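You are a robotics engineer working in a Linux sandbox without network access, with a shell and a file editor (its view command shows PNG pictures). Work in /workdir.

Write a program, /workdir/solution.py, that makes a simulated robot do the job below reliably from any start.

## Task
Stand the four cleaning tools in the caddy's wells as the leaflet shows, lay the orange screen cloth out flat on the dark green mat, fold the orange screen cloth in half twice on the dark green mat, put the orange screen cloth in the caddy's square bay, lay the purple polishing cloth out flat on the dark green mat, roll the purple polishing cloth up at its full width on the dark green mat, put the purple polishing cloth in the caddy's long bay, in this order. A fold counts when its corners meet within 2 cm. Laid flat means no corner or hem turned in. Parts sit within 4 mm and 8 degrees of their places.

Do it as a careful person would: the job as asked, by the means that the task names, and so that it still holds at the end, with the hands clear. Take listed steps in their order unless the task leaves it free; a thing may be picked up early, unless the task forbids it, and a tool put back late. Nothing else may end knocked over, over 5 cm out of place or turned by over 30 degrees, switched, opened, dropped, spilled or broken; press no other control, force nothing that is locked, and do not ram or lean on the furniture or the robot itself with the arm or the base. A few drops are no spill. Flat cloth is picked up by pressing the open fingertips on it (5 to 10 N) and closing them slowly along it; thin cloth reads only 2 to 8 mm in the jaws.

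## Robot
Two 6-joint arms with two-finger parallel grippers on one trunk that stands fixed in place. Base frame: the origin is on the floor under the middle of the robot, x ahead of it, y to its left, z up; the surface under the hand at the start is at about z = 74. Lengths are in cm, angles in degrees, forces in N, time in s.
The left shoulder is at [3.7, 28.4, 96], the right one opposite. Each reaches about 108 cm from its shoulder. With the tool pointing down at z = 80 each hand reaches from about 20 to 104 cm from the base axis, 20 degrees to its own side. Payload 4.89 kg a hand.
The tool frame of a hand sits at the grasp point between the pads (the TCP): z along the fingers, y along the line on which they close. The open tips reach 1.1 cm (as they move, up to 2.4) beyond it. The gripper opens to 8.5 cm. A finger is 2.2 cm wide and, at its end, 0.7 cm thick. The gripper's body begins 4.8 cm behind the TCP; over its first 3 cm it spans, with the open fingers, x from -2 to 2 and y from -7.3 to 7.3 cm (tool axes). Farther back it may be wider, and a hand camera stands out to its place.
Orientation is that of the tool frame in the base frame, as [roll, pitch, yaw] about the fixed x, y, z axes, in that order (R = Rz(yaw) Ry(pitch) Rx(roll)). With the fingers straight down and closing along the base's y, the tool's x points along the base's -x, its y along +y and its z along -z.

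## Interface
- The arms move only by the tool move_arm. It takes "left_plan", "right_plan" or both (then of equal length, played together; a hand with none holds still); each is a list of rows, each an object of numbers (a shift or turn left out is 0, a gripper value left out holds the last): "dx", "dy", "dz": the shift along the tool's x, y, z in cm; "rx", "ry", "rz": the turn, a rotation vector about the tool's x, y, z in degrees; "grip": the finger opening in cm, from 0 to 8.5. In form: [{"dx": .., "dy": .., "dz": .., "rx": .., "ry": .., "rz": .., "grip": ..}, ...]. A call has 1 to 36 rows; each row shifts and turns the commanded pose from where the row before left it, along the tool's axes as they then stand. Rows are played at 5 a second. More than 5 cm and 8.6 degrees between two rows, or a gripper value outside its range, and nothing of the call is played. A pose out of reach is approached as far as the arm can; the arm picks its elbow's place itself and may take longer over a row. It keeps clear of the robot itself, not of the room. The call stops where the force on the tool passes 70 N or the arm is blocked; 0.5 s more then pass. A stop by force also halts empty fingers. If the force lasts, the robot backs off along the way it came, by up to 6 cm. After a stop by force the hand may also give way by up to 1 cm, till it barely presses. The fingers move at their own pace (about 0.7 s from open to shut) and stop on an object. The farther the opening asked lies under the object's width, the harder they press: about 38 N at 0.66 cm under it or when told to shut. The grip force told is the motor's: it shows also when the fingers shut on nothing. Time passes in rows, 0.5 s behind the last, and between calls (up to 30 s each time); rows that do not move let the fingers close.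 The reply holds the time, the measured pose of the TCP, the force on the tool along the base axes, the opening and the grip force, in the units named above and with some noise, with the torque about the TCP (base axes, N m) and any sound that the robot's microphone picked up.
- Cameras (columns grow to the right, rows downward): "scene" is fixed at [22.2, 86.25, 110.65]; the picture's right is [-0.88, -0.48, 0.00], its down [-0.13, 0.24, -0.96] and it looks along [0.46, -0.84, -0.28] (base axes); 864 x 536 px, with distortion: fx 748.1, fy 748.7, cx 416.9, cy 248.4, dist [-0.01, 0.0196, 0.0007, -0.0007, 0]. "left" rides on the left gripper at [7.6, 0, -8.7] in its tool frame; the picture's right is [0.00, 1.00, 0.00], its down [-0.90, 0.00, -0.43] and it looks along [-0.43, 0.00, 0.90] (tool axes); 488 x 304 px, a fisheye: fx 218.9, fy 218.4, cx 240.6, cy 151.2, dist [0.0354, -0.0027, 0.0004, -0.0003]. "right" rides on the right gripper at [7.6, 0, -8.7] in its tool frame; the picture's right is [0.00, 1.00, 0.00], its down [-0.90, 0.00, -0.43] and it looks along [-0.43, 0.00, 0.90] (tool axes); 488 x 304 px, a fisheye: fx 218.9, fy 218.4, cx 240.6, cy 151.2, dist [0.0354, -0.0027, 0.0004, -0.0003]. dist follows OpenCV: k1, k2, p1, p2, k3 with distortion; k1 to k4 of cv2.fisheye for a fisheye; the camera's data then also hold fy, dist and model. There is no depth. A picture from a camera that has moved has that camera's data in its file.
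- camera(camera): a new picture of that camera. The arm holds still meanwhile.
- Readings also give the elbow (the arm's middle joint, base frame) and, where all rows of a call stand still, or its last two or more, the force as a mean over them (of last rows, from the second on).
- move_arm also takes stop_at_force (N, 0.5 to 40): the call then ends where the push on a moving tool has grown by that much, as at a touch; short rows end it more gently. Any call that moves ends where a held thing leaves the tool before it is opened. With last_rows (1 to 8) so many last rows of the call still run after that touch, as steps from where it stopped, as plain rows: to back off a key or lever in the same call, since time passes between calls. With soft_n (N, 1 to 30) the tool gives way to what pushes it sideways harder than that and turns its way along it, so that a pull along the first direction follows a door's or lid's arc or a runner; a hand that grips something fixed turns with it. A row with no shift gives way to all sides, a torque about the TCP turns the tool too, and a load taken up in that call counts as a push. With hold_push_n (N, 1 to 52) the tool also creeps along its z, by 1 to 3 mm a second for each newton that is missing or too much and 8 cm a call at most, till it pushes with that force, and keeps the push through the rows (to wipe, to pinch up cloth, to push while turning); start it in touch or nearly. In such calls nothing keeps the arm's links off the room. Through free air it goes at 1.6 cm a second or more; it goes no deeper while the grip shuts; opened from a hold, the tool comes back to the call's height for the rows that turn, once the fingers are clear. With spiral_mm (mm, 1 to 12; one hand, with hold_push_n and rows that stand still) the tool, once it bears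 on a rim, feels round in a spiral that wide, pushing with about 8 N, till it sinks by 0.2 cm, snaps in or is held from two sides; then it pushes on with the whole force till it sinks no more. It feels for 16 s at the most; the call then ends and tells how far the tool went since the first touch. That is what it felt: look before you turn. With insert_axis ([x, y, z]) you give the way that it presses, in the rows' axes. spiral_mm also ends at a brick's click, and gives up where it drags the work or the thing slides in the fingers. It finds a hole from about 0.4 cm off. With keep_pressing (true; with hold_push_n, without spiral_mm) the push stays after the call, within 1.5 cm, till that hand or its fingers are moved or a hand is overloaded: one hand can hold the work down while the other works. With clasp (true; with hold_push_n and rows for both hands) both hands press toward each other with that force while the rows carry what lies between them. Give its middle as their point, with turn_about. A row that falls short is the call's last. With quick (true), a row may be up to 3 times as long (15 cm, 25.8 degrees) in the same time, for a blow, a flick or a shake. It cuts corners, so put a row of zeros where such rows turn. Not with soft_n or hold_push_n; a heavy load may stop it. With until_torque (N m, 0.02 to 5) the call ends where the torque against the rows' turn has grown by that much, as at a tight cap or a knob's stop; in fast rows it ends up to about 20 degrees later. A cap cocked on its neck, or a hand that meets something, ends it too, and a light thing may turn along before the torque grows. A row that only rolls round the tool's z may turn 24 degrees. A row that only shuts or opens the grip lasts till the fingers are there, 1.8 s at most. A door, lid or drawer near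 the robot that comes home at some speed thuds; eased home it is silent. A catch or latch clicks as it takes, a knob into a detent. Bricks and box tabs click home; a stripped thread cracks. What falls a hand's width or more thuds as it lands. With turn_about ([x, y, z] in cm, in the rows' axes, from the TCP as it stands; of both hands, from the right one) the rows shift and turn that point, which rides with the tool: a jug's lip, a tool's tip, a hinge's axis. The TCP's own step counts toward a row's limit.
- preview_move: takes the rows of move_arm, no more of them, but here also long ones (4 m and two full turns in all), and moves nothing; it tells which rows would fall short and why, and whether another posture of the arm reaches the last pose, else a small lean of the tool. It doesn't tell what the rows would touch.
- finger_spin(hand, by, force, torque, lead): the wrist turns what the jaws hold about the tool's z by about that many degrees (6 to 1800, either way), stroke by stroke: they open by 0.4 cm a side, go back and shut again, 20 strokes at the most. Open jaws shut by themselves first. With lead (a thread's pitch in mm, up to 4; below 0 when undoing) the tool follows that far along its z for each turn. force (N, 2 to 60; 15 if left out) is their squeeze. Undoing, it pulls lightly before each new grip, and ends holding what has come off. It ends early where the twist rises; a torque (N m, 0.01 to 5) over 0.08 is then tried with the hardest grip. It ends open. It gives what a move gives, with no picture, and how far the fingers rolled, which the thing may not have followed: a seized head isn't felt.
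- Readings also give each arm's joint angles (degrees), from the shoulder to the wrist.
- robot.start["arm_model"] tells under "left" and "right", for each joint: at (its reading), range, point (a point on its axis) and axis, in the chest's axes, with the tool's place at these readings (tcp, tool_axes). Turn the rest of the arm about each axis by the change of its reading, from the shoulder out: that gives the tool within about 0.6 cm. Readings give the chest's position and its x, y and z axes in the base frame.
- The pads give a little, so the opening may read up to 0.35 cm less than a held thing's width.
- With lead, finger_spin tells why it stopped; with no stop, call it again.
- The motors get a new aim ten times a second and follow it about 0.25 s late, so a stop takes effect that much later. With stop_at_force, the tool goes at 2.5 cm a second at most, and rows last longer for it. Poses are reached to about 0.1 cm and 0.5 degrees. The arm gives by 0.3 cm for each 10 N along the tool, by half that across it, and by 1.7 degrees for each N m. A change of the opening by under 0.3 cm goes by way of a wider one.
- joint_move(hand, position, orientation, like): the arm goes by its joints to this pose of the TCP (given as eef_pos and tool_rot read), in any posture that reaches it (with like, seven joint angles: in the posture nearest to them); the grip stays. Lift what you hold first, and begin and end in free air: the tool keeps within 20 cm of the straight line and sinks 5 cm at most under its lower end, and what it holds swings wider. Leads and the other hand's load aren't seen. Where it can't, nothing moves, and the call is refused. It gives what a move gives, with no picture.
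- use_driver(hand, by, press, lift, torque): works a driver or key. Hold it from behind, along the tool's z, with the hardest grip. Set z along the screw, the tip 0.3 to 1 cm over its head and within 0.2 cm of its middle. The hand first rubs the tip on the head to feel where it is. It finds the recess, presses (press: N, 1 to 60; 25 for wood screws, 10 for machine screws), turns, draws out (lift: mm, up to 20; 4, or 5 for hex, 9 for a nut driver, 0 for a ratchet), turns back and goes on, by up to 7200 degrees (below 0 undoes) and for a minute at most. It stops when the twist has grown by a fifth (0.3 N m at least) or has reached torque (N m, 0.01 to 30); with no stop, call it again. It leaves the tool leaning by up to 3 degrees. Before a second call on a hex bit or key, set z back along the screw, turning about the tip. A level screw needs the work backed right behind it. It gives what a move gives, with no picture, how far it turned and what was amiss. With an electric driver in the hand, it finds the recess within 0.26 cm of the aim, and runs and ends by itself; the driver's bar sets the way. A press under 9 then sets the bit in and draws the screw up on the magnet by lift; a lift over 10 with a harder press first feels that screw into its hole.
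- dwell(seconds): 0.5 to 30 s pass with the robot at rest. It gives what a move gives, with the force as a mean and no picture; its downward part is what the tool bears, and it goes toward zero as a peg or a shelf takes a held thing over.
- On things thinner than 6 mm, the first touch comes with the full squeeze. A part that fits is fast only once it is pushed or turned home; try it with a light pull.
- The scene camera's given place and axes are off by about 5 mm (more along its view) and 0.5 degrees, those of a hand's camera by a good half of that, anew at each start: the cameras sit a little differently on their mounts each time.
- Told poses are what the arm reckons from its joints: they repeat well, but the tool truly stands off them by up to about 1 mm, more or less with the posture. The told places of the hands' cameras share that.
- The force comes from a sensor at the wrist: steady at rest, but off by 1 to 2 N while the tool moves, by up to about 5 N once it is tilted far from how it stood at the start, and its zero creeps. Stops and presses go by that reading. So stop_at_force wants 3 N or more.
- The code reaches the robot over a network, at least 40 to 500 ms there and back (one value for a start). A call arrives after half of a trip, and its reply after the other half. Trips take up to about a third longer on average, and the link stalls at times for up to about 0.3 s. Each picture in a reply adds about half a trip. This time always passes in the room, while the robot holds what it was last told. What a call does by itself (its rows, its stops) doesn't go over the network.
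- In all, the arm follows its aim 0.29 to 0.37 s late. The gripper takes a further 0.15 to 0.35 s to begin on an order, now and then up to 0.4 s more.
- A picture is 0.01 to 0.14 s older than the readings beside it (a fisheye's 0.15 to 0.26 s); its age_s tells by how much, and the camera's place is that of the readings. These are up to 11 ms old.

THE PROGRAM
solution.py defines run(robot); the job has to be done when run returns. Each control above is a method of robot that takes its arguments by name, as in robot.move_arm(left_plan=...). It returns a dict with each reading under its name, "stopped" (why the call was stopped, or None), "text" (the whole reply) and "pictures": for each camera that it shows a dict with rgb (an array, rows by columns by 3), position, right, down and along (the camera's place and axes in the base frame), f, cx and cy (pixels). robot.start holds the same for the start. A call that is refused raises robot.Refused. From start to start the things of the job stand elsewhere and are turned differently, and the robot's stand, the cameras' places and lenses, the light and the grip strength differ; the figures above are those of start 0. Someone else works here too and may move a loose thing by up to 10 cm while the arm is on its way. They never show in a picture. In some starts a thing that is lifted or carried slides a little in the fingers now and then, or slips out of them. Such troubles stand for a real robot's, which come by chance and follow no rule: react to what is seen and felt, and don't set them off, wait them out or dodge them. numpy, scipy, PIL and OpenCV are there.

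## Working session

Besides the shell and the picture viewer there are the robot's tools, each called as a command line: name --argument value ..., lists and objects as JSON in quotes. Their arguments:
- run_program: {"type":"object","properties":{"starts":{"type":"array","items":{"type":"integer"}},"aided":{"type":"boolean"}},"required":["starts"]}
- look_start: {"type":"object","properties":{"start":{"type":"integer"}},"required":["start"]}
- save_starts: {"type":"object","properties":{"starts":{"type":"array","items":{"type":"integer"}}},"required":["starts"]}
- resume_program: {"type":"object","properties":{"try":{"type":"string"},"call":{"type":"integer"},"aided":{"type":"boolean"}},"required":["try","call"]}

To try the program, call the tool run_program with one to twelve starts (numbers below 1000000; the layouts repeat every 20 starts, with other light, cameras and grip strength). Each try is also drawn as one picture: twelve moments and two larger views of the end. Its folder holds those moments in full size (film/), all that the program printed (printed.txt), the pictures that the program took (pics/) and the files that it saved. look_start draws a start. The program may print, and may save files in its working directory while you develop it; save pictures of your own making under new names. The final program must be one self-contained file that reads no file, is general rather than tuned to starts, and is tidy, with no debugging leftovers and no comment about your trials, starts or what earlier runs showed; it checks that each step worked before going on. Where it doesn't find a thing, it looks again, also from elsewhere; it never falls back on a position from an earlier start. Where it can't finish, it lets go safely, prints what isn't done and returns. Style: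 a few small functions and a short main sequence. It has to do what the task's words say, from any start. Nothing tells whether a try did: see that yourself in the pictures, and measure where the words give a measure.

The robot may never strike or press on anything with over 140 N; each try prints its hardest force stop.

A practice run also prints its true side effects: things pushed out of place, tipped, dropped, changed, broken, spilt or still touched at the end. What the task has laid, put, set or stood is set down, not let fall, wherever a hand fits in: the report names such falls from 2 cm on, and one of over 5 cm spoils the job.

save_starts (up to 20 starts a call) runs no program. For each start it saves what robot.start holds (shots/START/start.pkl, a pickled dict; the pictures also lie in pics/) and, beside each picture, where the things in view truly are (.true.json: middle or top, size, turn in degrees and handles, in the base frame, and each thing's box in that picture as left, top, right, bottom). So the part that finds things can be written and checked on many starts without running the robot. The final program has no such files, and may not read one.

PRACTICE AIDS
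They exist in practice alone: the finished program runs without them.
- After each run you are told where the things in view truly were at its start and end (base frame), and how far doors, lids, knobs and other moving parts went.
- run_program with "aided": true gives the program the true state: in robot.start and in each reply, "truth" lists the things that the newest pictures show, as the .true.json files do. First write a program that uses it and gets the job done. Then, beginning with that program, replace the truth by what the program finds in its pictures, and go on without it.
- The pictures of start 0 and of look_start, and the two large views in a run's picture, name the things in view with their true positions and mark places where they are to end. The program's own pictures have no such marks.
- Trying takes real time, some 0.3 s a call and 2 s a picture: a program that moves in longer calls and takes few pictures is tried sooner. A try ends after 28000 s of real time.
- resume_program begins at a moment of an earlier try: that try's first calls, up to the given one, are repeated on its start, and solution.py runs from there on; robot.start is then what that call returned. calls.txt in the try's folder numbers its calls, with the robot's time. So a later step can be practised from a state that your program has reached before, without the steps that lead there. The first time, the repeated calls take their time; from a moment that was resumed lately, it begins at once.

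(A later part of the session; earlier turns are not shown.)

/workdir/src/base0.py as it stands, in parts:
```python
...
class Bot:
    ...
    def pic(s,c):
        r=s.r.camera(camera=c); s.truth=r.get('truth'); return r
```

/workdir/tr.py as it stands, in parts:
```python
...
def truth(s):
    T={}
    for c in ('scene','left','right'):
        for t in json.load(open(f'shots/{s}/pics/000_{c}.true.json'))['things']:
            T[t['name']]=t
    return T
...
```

```bash
cd /workdir; ls runs/002_start0 runs/002_start0/*/ | tr '\n' ' '; cut -c1-200 runs/002_start0/calls.txt; grep -v -E "chest|elbow|torque|joint angles" runs/002_start0/printed.txt | cut -c1-420 | head -60
```

```text
runs/002_start0: calls.txt film film.png pics printed.txt solution.py  runs/002_start0/film/: 00_0s.png 01_6s.png 02_6s.png 03_12s.png 04_12s.png 05_19s.png 06_19s.png 07_26s.png 08_26s.png 09_26s.png 10_26s.png 11_27s.png  runs/002_start0/pics/: 000_left.json 000_left.png 000_right.json 000_right.png 000_scene.json 000_scene.png 002_right.json 002_right.png 003_left.json 003_left.png 004_right.json 004_right.png 007_right.json 007_right.png 009_right.json 009_right.png 012_right.json 012_right.png 014_right.json 014_right.png 021_scene.json 021_scene.png 022_left.json 022_left.png 1 2.8 s move_arm
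2 3.0 s camera
3 3.4 s camera
4 3.7 s camera
5 5.7 s move_arm
6 5.9 s camera
7 8.1 s move_arm
8 8.3 s camera
9 11.7 s move_arm
10 11.9 s camera
11 13.5 s move_arm
12 13.7 s camera
13 15.3 s move_arm
14 18.6 s move_arm
15 23.5 s move_arm
16 26.1 s move_arm
17 26.4 s camera
18 26.7 s camera
clock: 2.8
left_eef_pos: [52.0, 37.98, 92.01]
left_tool_rot: [-180.0, -19.9, -179.9]
left_contact_force: [-0.1, -0.1, 1.3]
left_grip_width: 8.5
left_grip_force: 0.0
right_eef_pos: [71.99, -25.05, 100.05]
right_tool_rot: [179.8, 74.8, -180.0]
right_contact_force: [-6.1, 4.1, 3.6]
right_grip_width: 8.5
right_grip_force: 0.1
left joints allow a turn about the tool's z of: [160.0, -180.0]
right joints allow a turn about the tool's z of: [170.0, -170.0]
taken dict_keys(['stopped', 'text', 'taken', 'truth', 'pictures']) [{'name': 'cleaning caddy', 'centre': [68.2, -45.0, 75.7], 'size': [26.2, 31.0, 3.4], 'yaw': 48.0, 'tilt': 0, 'foot_top_z': [74.0, 77.4]}, {'name': 'swab tube', 'centre': [59.6, -15.4, 78.2], 'size': [2.7, 2.7, 8.5], 'yaw': -163.0, 'tilt': 0, 'foot_top_z': [74.0, 82.5]}, {'name': 'screen cleaner bottle', 'centre': [75.0, 1.6, 80.2], 'size': [3.6, 3.6,
[{'name': 'cleaning caddy', 'centre': [68.2, -45.0, 75.7], 'size': [26.2, 31.0, 3.4], 'yaw': 48.0, 'tilt': 0, 'foot_top_z': [74.0, 77.4]}, {'name': 'swab tube', 'centre': [59.6, -15.4, 78.2], 'size': [2.7, 2.7, 8.5], 'yaw': -163.0, 'tilt': 0, 'foot_top_z': [74.0, 82.5]}, {'name': 'screen cleaner bottle', 'centre': [75.0, 1.6, 80.2], 'size': [3.6, 3.6, 12.4], 'yaw': -169.0, 'tilt': 0, 'foot_top_z': [74.0, 86.4]}, {'na
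[{'name': 'cleaning caddy', 'centre': [68.2, -45.0, 75.7], 'size': [26.2, 31.0, 3.4], 'yaw': 48.0, 'tilt': 0, 'foot_top_z': [74.0, 77.4]}, {'name': 'swab tube', 'centre': [59.6, -15.4, 78.2], 'size': [2.7, 2.7, 8.5], 'yaw': -163.0, 'tilt': 0, 'foot_top_z': [74.0, 82.5]}, {'name': 'screen cleaner bottle', 'centre': [75.0, 1.6, 80.2], 'size': [3.6, 3.6, 12.4], 'yaw': -169.0, 'tilt': 0, 'foot_top_z': [74.0, 86.4]}, {'na
STOP stopped in row 3 (left hand): the force on the tool changed by as much as was asked; the commanded pose now lies on the row's line, as far along as the tool got
clock: 18.6
left_eef_pos: [55.53, 38.28, 76.8]
left_tool_rot: [179.8, 0.3, -179.9]
left_contact_force: [0.1, 0.2, 3.1]
left_grip_width: 5.04
left_grip_force: 1.0
right_eef_pos: [62.02, -42.08, 85.01]
right_tool_rot: [-179.8, -25.3, 180.0]
right_contact_force: [2.2, -0.8, -1.6]
right_grip_width: 8.5
right_grip_force: 0.0
left joints allow a turn about the tool's z of: [160.0, -180.0]
stopped in row 3 (left hand): the force on the tool changed by as much as was asked; the commanded pose now lies on the row's line, as far along as the tool got 17.92903780937195
clock: 23.5
left_eef_pos: [55.54, 38.33, 77.35]
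left_tool_rot: [180.0, 0.4, 179.9]
left_contact_force: [0.9, 0.1, 6.9]
left_mean force: [-0.27, 0.67, 8.21]
left_grip_width: 0.88
left_grip_force: 34.8
right_eef_pos: [62.01, -42.09, 85.01]
right_tool_rot: [-179.8, -25.3, 180.0]
right_contact_force: [2.7, -0.8, -2.1]
right_mean force: [2.46, -0.98, -1.82]
right_grip_width: 8.5
right_grip_force: 0.1
left joints allow a turn about the tool's z of: [160.0, -180.0]
clock: 26.1
left_eef_pos: [55.57, 28.26, 107.74]
left_tool_rot: [179.9, -0.4, 179.9]
left_contact_force: [-0.2, 0.4, 0.2]
left_grip_width: 0.8
left_grip_force: 32.1
right_eef_pos: [62.02, -42.08, 85.01]
right_tool_rot: [-179.8, -25.3, 180.0]
right_contact_force: [2.6, -1.2, -2.4]
right_grip_width: 8.5
right_grip_force: 0.1
left joints allow a turn about the tool's z of: [170.0, -170.0]
[{'name': 'cleaning caddy', 'centre': [68.2, -45.0, 75.7], 'size': [26.2, 31.0, 3.4], 'yaw': 48.0, 'tilt': 0, 'foot_top_z': [74.0, 77.4]}, {'name': 'swab tube', 'centre': [59.6, -15.4, 78.2], 'size': [2.7, 2.7, 8.5], 'yaw': -163.0, 'tilt': 0, 'foot_top_z': [74.0, 82.5]}, {'name': 'screen cleaner bottle', 'centre': [75.0, 1.6, 80.2], 'size': [3.6, 3.6, 12.4], 'yaw': -169.0, 'tilt': 0, 'foot_top_z': [74.0, 86.4]}, {'na
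```

View /workdir/runs/002_start0/film.png

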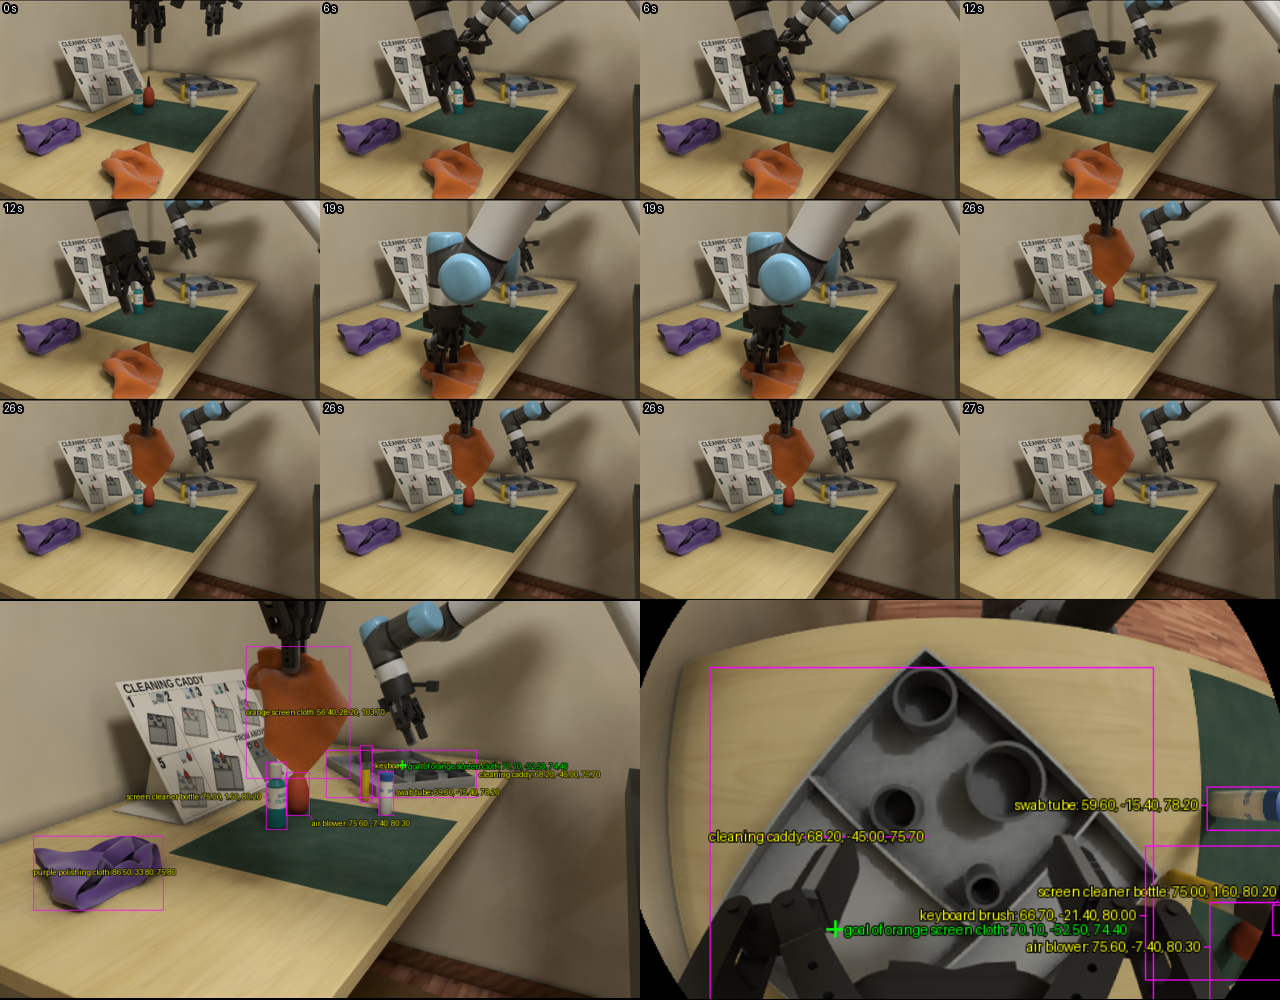

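```bash
cd /workdir; python3 -c "
import cv2,numpy as np
p='runs/002_start0/pics/'
ims=[cv2.resize(cv2.imread(p+n+'.png')[::-1,::-1],None,fx=1.8,fy=1.8,interpolation=cv2.INTER_CUBIC) for n in ('007_right','009_right','012_right','003_left')]
cv2.imwrite('v/a.png',np.vstack([np.hstack(ims[:2]),np.hstack(ims[2:])]))
"; grep -E "chest axes" runs/002_start0/printed.txt | cut -c50-900
```

```text
0, 0.0], [0.0001, 0.0, 1.0]] dict_keys(['stopped', 'text', 'clock', 'left_eef_pos', 'left_tool_rot', 'left_contact_force', 'left_ft_torque', 'left_grip_width', 'left_grip_force', 'left_joint angles', 'left_elbow', 'right_eef_pos', 'right_tool_rot', 'right_contact_force', 'right_ft_torque', 'right_grip_width', 'right_grip_force', 'right_joint angles', 'right_elbow', "left joints allow a turn about the tool's z of", "right joints allow a turn about the tool's z of", 'chest position', 'chest axes', 'truth', 'pictures']) dict_keys([]) 1.473637342453003
.0, 0.0, 1.0]]
1], [-0.0001, -0.0001, 1.0]] 31.531782627105713
.0, 0.0, 1.0]] 40.30492877960205
```

View /workdir/v/a.png

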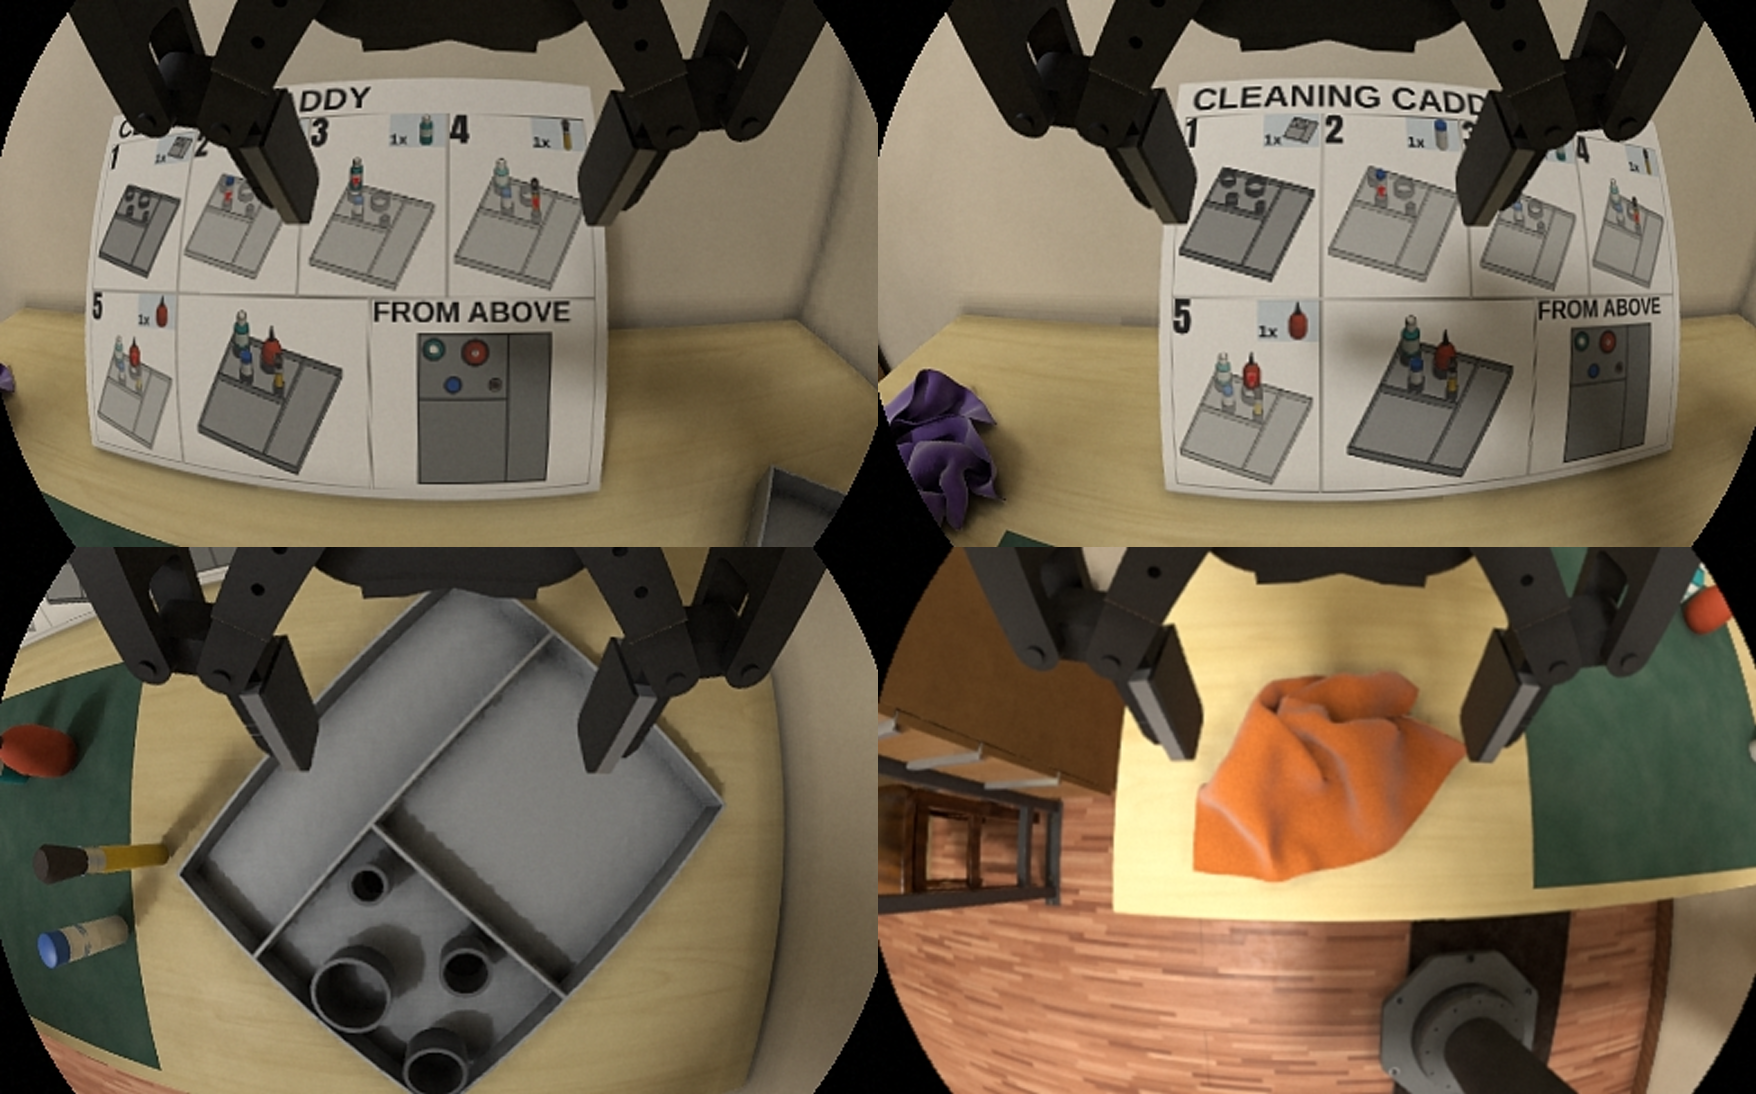

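```bash
cd /workdir; cat > dev.py <<'E'
import json,cv2,numpy as np,glob,os,pickle
def load(p):
    d=json.load(open(p.replace('.png','.json')))
    for k in ('position','right','down','along','dist'): d[k]=np.array(d[k],float)
    d['rgb']=cv2.imread(p)[:,:,::-1].copy(); return d
def proj(pic,P):
    P=np.asarray(P,float); q=(P-pic['position'])@np.array([pic['right'],pic['down'],pic['along']]).T
    k=pic['dist']
    if pic['model']=='fisheye':
        r=np.hypot(q[...,0],q[...,1])+1e-9; t=np.arctan2(r,q[...,2]); t2=t*t
        s=t*(1+t2*(k[0]+t2*(k[1]+t2*(k[2]+t2*k[3]))))/r; x,y=q[...,0]*s,q[...,1]*s
    else:
        a,b=q[...,0]/q[...,2],q[...,1]/q[...,2]; r=a*a+b*b; s=1+r*(k[0]+r*(k[1]+r*k[4]))
        x=a*s+2*k[2]*a*b+k[3]*(r+2*a*a); y=b*s+k[2]*(r+2*b*b)+2*k[3]*a*b
    return np.stack([pic['cx']+pic['f']*x,pic['cy']+pic['fy']*y],-1)
def top(pic,c,half,z,res=0.05,yaw=0):
    """up = +x, left = +y"""
    g=np.arange(half,-half,-res); X,Y=np.meshgrid(g,g,indexing='ij'); a=np.radians(yaw)
    P=np.stack([c[0]+X*np.cos(a)-Y*np.sin(a),c[1]+X*np.sin(a)+Y*np.cos(a),0*X+z],-1)
    uv=proj(pic,P).astype(np.float32)
    return cv2.remap(pic['rgb'],uv[...,0],uv[...,1],cv2.INTER_CUBIC)
def sheet(ims,cols,name='v/a.png',w=None,rgb=True,labels=None):
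    if w: ims=[cv2.resize(i,(w,int(round(i.shape[0]*w/i.shape[1]))),interpolation=cv2.INTER_AREA) for i in ims]
    H=max(i.shape[0] for i in ims);W=max(i.shape[1] for i in ims)
    rows=-(-len(ims)//cols); o=np.zeros((rows*H,cols*W,3),np.uint8)
    for k,i in enumerate(ims):
        if i.ndim==2: i=np.dstack([i]*3)
        o[k//cols*H:k//cols*H+i.shape[0],k%cols*W:k%cols*W+i.shape[1]]=i
        if labels: cv2.putText(o,str(labels[k]),(k%cols*W+3,k//cols*H+14),0,.5,(0,0,0),3); cv2.putText(o,str(labels[k]),(k%cols*W+3,k//cols*H+14),0,.5,(255,255,255),1)
    cv2.imwrite(name,o[:,:,::-1] if rgb else o)
E
python3 -c "
from dev import *
p='runs/002_start0/pics/'
ims=[]
for n in ('012_right','014_right'):
    im=top(load(p+n+'.png'),(68.2,-45),17,77.4,0.04,48).copy()
    im=np.clip(im*1.6,0,255).astype(np.uint8)
    for k in range(-15,16,5):
        for j in range(-15,16,5):
            cv2.circle(im,(int((17-k)/.04),int((17-j)/.04)),2,(255,0,0),-1)
    ims.append(im)
sheet(ims,2)
"
```

```text
(no output)
```

View /workdir/v/a.png

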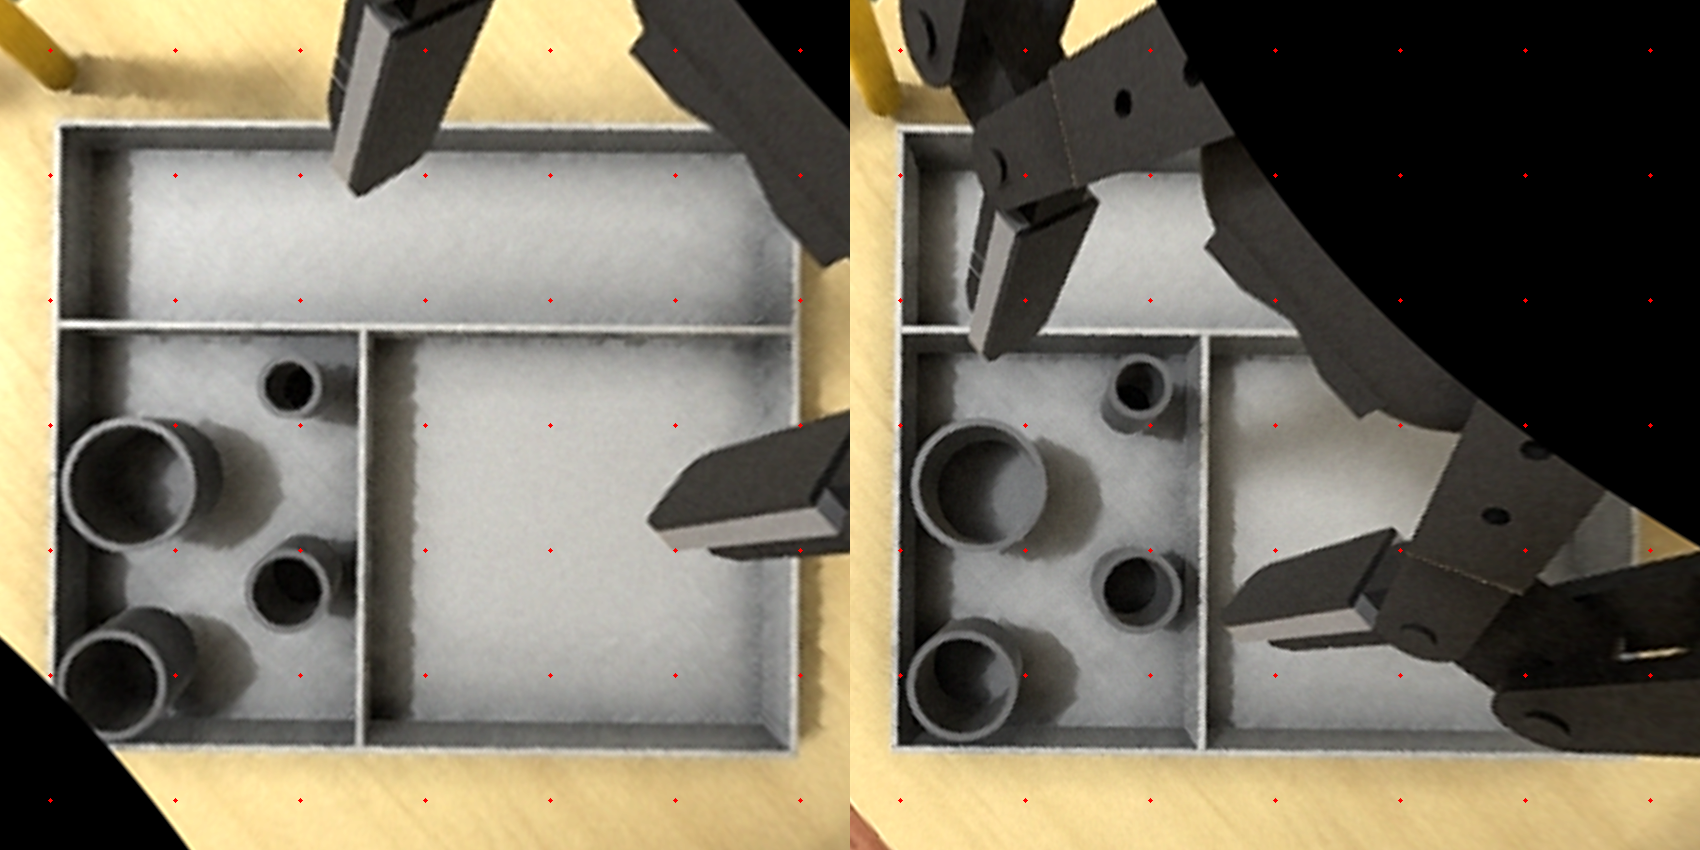

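```bash
cd /workdir; cat > src/10_core.py <<'E'
"""Packs the cleaning caddy: four tools in their wells, one cloth folded, one rolled.

Lengths are in cm and angles in degrees, in the robot's base frame unless said otherwise.
"""
from collections import namedtuple

import cv2
import numpy as np
from scipy import ndimage
from scipy.optimize import least_squares
from scipy.spatial.transform import Rotation

HANDS = ("left", "right")
SIDE = {"left": 1, "right": -1}
TABLE = 74.0
TRAVEL = TABLE + 22          # a height of the TCP that clears all that stands on the table
OPEN = 8.5
UP = np.array([0.0, 0.0, 1.0])


class Failed(Exception):
    """A step could not be done."""


# ---------------------------------------------------------------- geometry

def unit(v):
    return np.asarray(v, float) / (np.linalg.norm(v) + 1e-9)


def dist(a, b):
    return np.linalg.norm(np.subtract(a, b), axis=-1)


def heading(angle):
    return np.array([np.cos(np.radians(angle)), np.sin(np.radians(angle))])


def bearing(v):
    return np.degrees(np.arctan2(v[1], v[0]))


def wrap(angle, period=360):
    return (angle + period / 2) % period - period / 2


def turned(xy, angle):
    c, s = heading(angle)
    return np.asarray(xy, float) @ np.array([[c, s], [-s, c]])


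def at(xy, z):
    """Points of the plane, lifted to the height z."""
    xy = np.asarray(xy, float)[..., :2]
    return np.concatenate([xy, np.broadcast_to(z, xy.shape[:-1])[..., None]], -1)


# ---------------------------------------------------------------- arms

DOWN = Rotation.from_euler("y", 180, degrees=True)
Pose = namedtuple("Pose", "pos rot grip", defaults=(None, None, None))


def leaning(towards, angle):
    """The turn that tips what is upright towards a level direction."""
    return Rotation.from_rotvec(np.cross(UP, at(unit(towards), 0)) * angle, degrees=True)


def facing(yaw=0.0, lean=0.0):
    """Fingers down and camera looking along yaw, the wrist leaning that way by lean."""
    return leaning(heading(yaw), lean) * Rotation.from_euler("z", yaw, degrees=True) * DOWN


def lean_and_yaw(rot):
    q = (rot * DOWN.inv()).as_quat()
    yaw = wrap(2 * np.degrees(np.arctan2(q[2], q[3])))
    return np.append((rot * facing(yaw).inv()).as_rotvec(degrees=True), yaw)


class Rig:
    """The robot, moved by poses in the base frame."""

    def __init__(self, robot):
        self.robot, self.state = robot, robot.start
        self.mount = {hand: np.zeros(6) for hand in HANDS}
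        self.asked = {hand: self.width(hand) if self.state[hand + "_grip_force"] < 5 else 0.0 for hand in HANDS}

    def pos(self, hand):
        return np.array(self.state[hand + "_eef_pos"], float)

    def rot(self, hand):
        return Rotation.from_euler("xyz", self.state[hand + "_tool_rot"], degrees=True)

    def width(self, hand):
        return self.state[hand + "_grip_width"]

    def force(self, hand):
        return np.array(self.state.get(hand + "_mean force", self.state[hand + "_contact_force"]), float)

    def look(self, hand):
        picture = self.robot.camera(camera=hand)["pictures"][hand]
        return View(picture, self.mount[hand])

    def rows(self, paths, speed):
        """Rows that take the hands through their poses in step; a wrist never turns round the back."""
        now = {h: (self.pos(h), lean_and_yaw(self.rot(h)), self.asked[h]) for h in paths}
        rows = {h: [] for h in paths}
        for poses in zip(*paths.values()):
            goal = {h: (now[h][0] if p.pos is None else np.asarray(p.pos, float),
                        now[h][1] if p.rot is None else lean_and_yaw(p.rot),
                        now[h][2] if p.grip is None else p.grip) for h, p in zip(paths, poses)}
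            count = int(max(max(dist(now[h][0], goal[h][0]) * 5 / speed,
                                (dist(now[h][1][:3], goal[h][1][:3]) + abs(now[h][1][3] - goal[h][1][3])) / 8.5)
                            for h in paths)) + 1
            for h in paths:
                places, angles, grips = (np.linspace(a, b, count + 1) for a, b in zip(now[h], goal[h]))
                rots = [Rotation.from_rotvec(a[:3], degrees=True) * facing(a[3]) for a in angles]
                for i in range(count):
                    back = rots[i].inv()
                    step = [*back.apply(places[i + 1] - places[i]), *(back * rots[i + 1]).as_rotvec(degrees=True),
                            np.clip(grips[i + 1], 0, OPEN)]
                    rows[h].append(dict(zip(("dx", "dy", "dz", "rx", "ry", "rz", "grip"), map(float, step))))
            now = goal
        return rows

    def move(self, paths, speed=24.0, **options):
        """Takes each named hand through its pose or list of poses. Tells why it stopped, if it did."""
        rows = self.rows({h: [p] if isinstance(p, Pose) else p for h, p in paths.items()}, speed)
        for first in range(0, len(next(iter(rows.values()))), 36):
            part = {h: r[first:first + 36] for h, r in rows.items()}
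            self.state = self.robot.move_arm(**{h + "_plan": r for h, r in part.items()}, **options)
            self.asked.update({h: r[-1]["grip"] for h, r in part.items()})
            if self.state["stopped"]:
                break
        return self.state["stopped"]


# ---------------------------------------------------------------- pictures

class View:
    """A picture of a hand's camera; mount is the camera's shift and turn from its told place."""

    def __init__(self, picture, mount):
        self.picture = picture
        self.rgb = picture["rgb"].astype(np.float32)
        self.centre = np.array([picture["cx"], picture["cy"]])
        self.focal = np.array([picture["f"], picture["fy"]])
        self.remount(mount)

    def remount(self, mount):
        axes = np.array([self.picture[k] for k in ("right", "down", "along")], float)
        self.eye = np.array(self.picture["position"], float) + mount[:3] @ axes
        self.axes = Rotation.from_rotvec(mount[3:], degrees=True).as_matrix() @ axes

    def bent(self, angle):
        return angle * np.polyval([*self.picture["dist"][3::-1], 1.0], angle * angle)

    def pixels(self, points):
        q = (np.asarray(points, float) - self.eye) @ self.axes.T
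        off = np.hypot(q[..., 0], q[..., 1]) + 1e-9
        return self.centre + self.focal * q[..., :2] * (self.bent(np.arctan2(off, q[..., 2])) / off)[..., None]

    def rays(self, pixels):
        q = (np.asarray(pixels, float) - self.centre) / self.focal
        off = np.linalg.norm(q, axis=-1) + 1e-9
        angles = np.linspace(0, 1.6, 400)
        angle = np.interp(off, self.bent(angles), angles)
        return at(q * (np.sin(angle) / off)[..., None], np.cos(angle)) @ self.axes

    def on_plane(self, pixels, z=TABLE):
        rays = self.rays(pixels)
        return self.eye[:2] + rays[..., :2] * ((z - self.eye[2]) / np.minimum(rays[..., 2], -0.05))[..., None]


def sample(image, pixels):
    """The image's values at sub-pixel places; zero outside it."""
    pixels = np.asarray(pixels, np.float32)
    flat = pixels.reshape(-1, 2)
    padded = np.resize(flat, (-(-len(flat) // 1024), 1024, 2))
    values = cv2.remap(image.astype(np.float32), padded, None, cv2.INTER_LINEAR)
    return values.reshape(-1, *image.shape[2:])[:len(flat)].reshape(pixels.shape[:-1] + image.shape[2:])
E
cat > src/dbg.py <<'E'

# ---- DEV ONLY
import time, pickle, json
_T0=time.time()
_move,_look=Rig.move,Rig.look
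def _m(self,paths,speed=24.0,**o):
    r=_move(self,paths,speed,**o)
    if r and 'as much as was asked' not in r: print('   STOP',self.state['clock'],r)
    for l in self.state['text'].split('\n'):
        if not l.startswith(('clock','left_','right_','chest','left joints','right joints','stopped')): print('   TXT',self.state['clock'],l[:250])
    return r
Rig.move=_m
_N=[0]
def _l(self,hand):
    r=self.robot.camera(camera=hand); p=r['pictures'][hand]
    if r.get('truth'):
        self.truth=getattr(self,'truth',{}); self.truth.update({t['name']:t for t in r['truth']})
    import sys
    f=sys._getframe(1); names=[]
    while f and len(names)<4:
        if not f.f_code.co_name.startswith('<'): names.append(f.f_code.co_name)
        f=f.f_back
    with open('looks.jsonl','a') as o:
        o.write(json.dumps(dict(n=_N[0],hand=hand,clock=self.state['clock'],by=names,position=[float(x) for x in p['position']],mount=[float(x) for x in self.mount.get(hand,[])],width=self.state.get(hand+'_grip_width'),pos=self.state.get(hand+'_eef_pos'),rot=self.state.get(hand+'_tool_rot'),truth=r.get('truth')))+'\n')
    _N[0]+=1
    return View(p,self.mount[hand]) if hand!='scene' else None
Rig.look=_l
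def say(rig,*a):
    print(f"[{rig.state['clock']:.0f}s/{time.time()-_T0:.0f} p{_N[0]}]",*[np.round(x,2).tolist() if isinstance(x,(np.ndarray,float)) else x for x in a])
def init_truth(rig):
    rig.truth={t['name']:t for t in rig.robot.start.get('truth',[])}
E
cat src/10_core.py src/dbg.py > solution.py; cat >> solution.py <<'E'
def run(robot):
    rig=Rig(robot); init_truth(rig)
    m=np.array(rig.truth['dark green mat']['top'][:2]); c=rig.truth['cleaning caddy']; cc=np.array(c['centre'][:2])
    rig.move({'left':Pose(at(m+[-5,40],108),facing(0,10)),'right':Pose(at(m+[0,-12],110),facing(0,10))}); rig.look('right'); rig.look('left')
    for off,z,yaw,lean in (([8,-15],100,90,10),([-8,-18],100,-60,15),([5,-38],110,0,10)):
        rig.move({'right':Pose(at(m+off,z),facing(yaw,lean))}); rig.look('right')
    w=cc+turned([-4,8],c['yaw'])
    for p,z,yaw,lean in ((cc,95,0,15),(w,84,0,10),(w+heading(80)*4,86,80,35),(cc,92,80,15),(w,83,-80,0),(w-heading(-80)*5,88,-80,-15)):
        rig.move({'right':[Pose(at(p,92),facing(yaw,lean)),Pose(at(p,z))]}); rig.look('right'); 
        rig.move({'right':Pose(at(p,92))})
    say(rig,'done')
E
```

```text
(no output)
```

run_program --starts '[0,5,12,19]' --aided true

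```text
start 0: the program ran to its end; ended at 42 s after 27 calls; force stops 0; side effects: none; picture: runs/003_start0/film.png
truly, at the start (base frame, cm): cleaning caddy middle [68.2, -45.0, 75.7], turned 48.0 degrees; swab tube middle [59.6, -15.4, 78.2], turned -163.0 degrees; screen cleaner bottle middle [75.0, 1.6, 80.2], turned -169.0 degrees; keyboard brush middle [66.7, -21.4, 80.0], turned -119.0 degrees; air blower middle [75.6, -7.4, 80.3], turned 142.0 degrees; orange screen cloth middle [55.5, 38.3, 75.9], its own corners [[58.2, 39.1, 74.1], [61.3, 30.7, 74.1], [55.3, 28.0, 77.8], [46.9, 48.0, 74.2]], 31% lying open; dark green mat top [64.8, 2.0, 74.0], turned -90.0 degrees; caddy's square bay top [70.1, -52.5, 74.4], turned 48.0 degrees; purple polishing cloth middle [86.5, 33.8, 75.8], its own corners [[82.1, 31.4, 74.1], [86.7, 22.9, 74.1], [93.9, 29.3, 74.3], [84.5, 34.3, 78.7]], 28% lying open
truly, at the end (base frame, cm): cleaning caddy middle [68.2, -45.0, 75.7], turned 48.0 degrees; swab tube middle [59.6, -15.4, 78.2], turned -163.0 degrees; screen cleaner bottle middle [75.0, 1.6, 80.2], turned -169.0 degrees; keyboard brush middle [66.7, -21.4, 80.0], turned -119.0 degrees; air blower middle [75.6, -7.4, 80.3], turned 142.0 degrees; orange screen cloth middle [55.5, 38.3, 75.9], its own corners [[58.2, 39.1, 74.1], [61.3, 30.7, 74.1], [55.3, 28.0, 77.8], [46.9, 48.0, 74.2]], 31% lying open; dark green mat top [64.8, 2.0, 74.0], turned -90.0 degrees; caddy's square bay top [70.1, -52.5, 74.4], turned 48.0 degrees; purple polishing cloth middle [86.5, 33.8, 75.8], its own corners [[82.1, 31.4, 74.1], [86.7, 22.9, 74.1], [93.9, 29.3, 74.3], [84.5, 34.3, 78.7]], 28% lying open; caddy's long bay top [74.0, -38.6, 74.4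], turned 48.0 degrees
[42s/60 p11] done

start 5: the program ran to its end; ended at 39 s after 27 calls; force stops 0; side effects: none; picture: runs/003_start5/film.png
truly, at the start (base frame, cm): cleaning caddy middle [81.5, -47.1, 75.7], turned -174.0 degrees; swab tube middle [74.7, -9.8, 78.2], turned -79.0 degrees; screen cleaner bottle middle [97.3, 1.0, 80.2], turned -20.0 degrees; keyboard brush middle [69.9, -23.9, 80.0], turned -108.0 degrees; air blower middle [88.6, -18.0, 80.3], turned 109.0 degrees; orange screen cloth middle [67.9, 26.1, 76.0], its own corners [[70.0, 27.3, 74.4], [70.0, 18.8, 74.1], [71.7, 15.9, 77.0], [59.0, 32.8, 74.2]], 26% lying open; dark green mat top [74.8, 2.0, 74.0], turned -90.0 degrees; caddy's square bay top [85.0, -40.3, 74.4], turned -174.0 degrees; purple polishing cloth middle [94.8, 34.0, 75.7], its own corners [[88.1, 33.0, 74.1], [90.5, 22.8, 74.1], [98.5, 25.4, 74.9], [96.9, 35.8, 79.7]], 34% lying open; caddy's long bay top [72.8, -48.1, 74.4], turned -174.0 degrees
truly, at the end (base frame, cm): cleaning caddy middle [81.5, -47.1, 75.7], turned -174.0 degrees; swab tube middle [74.7, -9.8, 78.2], turned -79.0 degrees; screen cleaner bottle middle [97.3, 1.0, 80.2], turned -20.0 degrees; keyboard brush middle [69.9, -23.9, 80.0], turned -108.0 degrees; air blower middle [88.6, -18.0, 80.3], turned 109.0 degrees; orange screen cloth middle [67.9, 26.1, 76.0], its own corners [[70.0, 27.3, 74.4], [70.0, 18.8, 74.1], [71.7, 15.9, 77.0], [59.0, 32.8, 74.2]], 26% lying open; dark green mat top [74.8, 2.0, 74.0], turned -90.0 degrees; caddy's square bay top [85.0, -40.3, 74.4], turned -174.0 degrees; purple polishing cloth middle [94.8, 34.0, 75.7], its own corners [[88.1, 33.0, 74.1], [90.5, 22.8, 74.1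], [98.5, 25.4, 74.9], [96.9, 35.8, 79.7]], 34% lying open; caddy's long bay top [72.8, -48.1, 74.4], turned -174.0 degrees; leaflet middle [111.6, -25.8, 87.3], turned -90.0 degrees
[39s/51 p11] done

start 12: the program ran to its end; ended at 42 s after 27 calls; force stops 0; side effects: none; picture: runs/003_start12/film.png
truly, at the start (base frame, cm): cleaning caddy middle [73.7, -50.7, 75.7], turned -88.0 degrees; swab tube middle [69.5, -10.3, 78.2], turned -5.0 degrees; screen cleaner bottle middle [77.1, -12.3, 80.2], turned 83.0 degrees; keyboard brush middle [69.8, -25.5, 80.0], turned -61.0 degrees; air blower middle [80.7, 1.3, 80.3], turned 143.0 degrees; orange screen cloth middle [64.7, 32.8, 76.2], its own corners [[66.5, 32.8, 74.3], [66.6, 24.1, 74.1], [63.5, 24.5, 74.1], [57.5, 40.6, 74.1]], 22% lying open; dark green mat top [69.8, -3.0, 74.0], turned -90.0 degrees; caddy's square bay top [67.1, -46.7, 74.4], turned -88.0 degrees; purple polishing cloth middle [88.7, 28.8, 75.6], its own corners [[83.5, 25.5, 74.1], [87.3, 16.3, 74.2], [93.5, 22.4, 75.5], [92.9, 33.8, 74.1]], 33% lying open; caddy's long bay top [74.0, -59.4, 74.4], turned -88.0 degrees
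truly, at the end (base frame, cm): cleaning caddy middle [73.7, -50.7, 75.7], turned -88.0 degrees; swab tube middle [69.5, -10.3, 78.2], turned -5.0 degrees; screen cleaner bottle middle [77.1, -12.3, 80.2], turned 83.0 degrees; keyboard brush middle [69.8, -25.5, 80.0], turned -61.0 degrees; air blower middle [80.7, 1.3, 80.3], turned 143.0 degrees; orange screen cloth middle [64.7, 32.8, 76.2], its own corners [[66.5, 32.8, 74.3], [66.6, 24.1, 74.1], [63.5, 24.5, 74.1], [57.5, 40.6, 74.1]], 22% lying open; dark green mat top [69.8, -3.0, 74.0], turned -90.0 degrees; caddy's square bay top [67.1, -46.7, 74.4], turned -88.0 degrees; purple polishing cloth middle [88.7, 28.8, 75.6], its own corners [[83.5, 25.5, 74.1], [87.3, 16.3, 74.2], [93.5, 22.4, 75.5], [92.9, 33.8, 74.1]], 33% lying open; caddy's long bay top [74.0, -59.4, 74.4], turned -88.0 degrees; leaflet middle [103.6, -22.2, 87.3], turned -95.0 degrees
[42s/56 p11] done

start 19: the program ran to its end; ended at 51 s after 27 calls; force stops 0; side effects: none; picture: runs/003_start19/film.png
truly, at the start (base frame, cm): cleaning caddy middle [57.8, -54.0, 75.7], turned -96.0 degrees; swab tube middle [48.2, -25.7, 78.2], turned 35.0 degrees; screen cleaner bottle middle [58.2, -27.6, 80.2], turned 84.0 degrees; keyboard brush middle [44.9, -32.9, 80.0], turned -93.0 degrees; air blower middle [54.3, -17.7, 80.3], turned -113.0 degrees; orange screen cloth middle [48.7, 27.3, 76.0], its own corners [[51.9, 27.5, 74.1], [54.2, 19.0, 74.1], [50.0, 17.3, 75.0], [39.0, 34.9, 74.1]], 30% lying open; dark green mat top [54.8, -8.0, 74.0], turned -90.0 degrees; caddy's square bay top [51.9, -49.1, 74.4], turned -96.0 degrees; purple polishing cloth middle [71.9, 22.6, 75.7], its own corners [[66.6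, 19.9, 74.1], [73.9, 11.3, 74.2], [80.5, 17.0, 74.1], [79.6, 31.5, 74.1]], 34% lying open; caddy's long bay top [56.8, -62.7, 74.4], turned -96.0 degrees; leaflet middle [86.5, -19.0, 87.3], turned -89.0 degrees
truly, at the end (base frame, cm): cleaning caddy middle [57.8, -54.0, 75.7], turned -96.0 degrees; swab tube middle [48.2, -25.7, 78.2], turned 35.0 degrees; screen cleaner bottle middle [58.2, -27.6, 80.2], turned 84.0 degrees; keyboard brush middle [44.9, -32.9, 80.0], turned -93.0 degrees; air blower middle [54.3, -17.7, 80.3], turned -113.0 degrees; orange screen cloth middle [48.7, 27.3, 76.0], its own corners [[51.9, 27.5, 74.1], [54.2, 19.0, 74.1], [50.0, 17.3, 75.0], [39.0, 34.9, 74.1]], 30% lying open; dark green mat top [54.8, -8.0, 74.0], turned -90.0 degrees; caddy's square bay top [51.9, -49.1, 74.4], turned -96.0 degrees; purple polishing cloth middle [71.9, 22.6, 75.7], its own corners [[66.6, 19.9, 74.1], [73.9, 11.3, 74.2], [80.5, 17.0, 74.1], [79.6, 31.5, 74.1]], 34% lying open; caddy's long bay top [56.8, -62.7, 74.4], turned -96.0 degrees; leaflet middle [86.5, -19.0, 87.3], turned -89.0 degrees
[50s/66 p11] done
```

```bash
cd /workdir; ls runs runs/003*
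```

```text
runs:
002_start0
003_start0
003_start12
003_start19
003_start5

runs/003_start0:
calls.txt
film
film.png
looks.jsonl
pics
printed.txt
solution.py

runs/003_start12:
calls.txt
film
film.png
looks.jsonl
pics
printed.txt
solution.py

runs/003_start19:
calls.txt
film
film.png
looks.jsonl
pics
printed.txt
solution.py

runs/003_start5:
calls.txt
film
film.png
looks.jsonl
pics
printed.txt
solution.py
```

```bash
cd /workdir; cat >> dev.py <<'E'
def looks(run):
    """all looks of a run, in order, with their pictures"""
    L=[json.loads(l) for l in open(run+'/looks.jsonl')]
    F=[f for f in sorted(glob.glob(run+'/pics/*.png'),key=lambda f:int(os.path.basename(f).split('_')[0])) if not os.path.basename(f).startswith('000_')]
    F=F[len(F)-len(L):] if len(F)>len(L) else F
    for l,f in zip(L,F): l['file']=f
    return L
def lib(*parts):
    import types; m=types.ModuleType('s')
    for f in (parts or sorted(glob.glob('/workdir/src/[0-9]*.py'))): exec(compile(open(f).read(),f,'exec'),m.__dict__)
    return m
E
python3 -c "
from dev import *
ims=[]
for s in (5,12,19):
    L=looks(f'runs/003_start{s}')
    ims+=[load(L[i]['file'])['rgb'] for i in (0,2,3,8)]
sheet(ims,4)
"
```

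```text
(no output)
```

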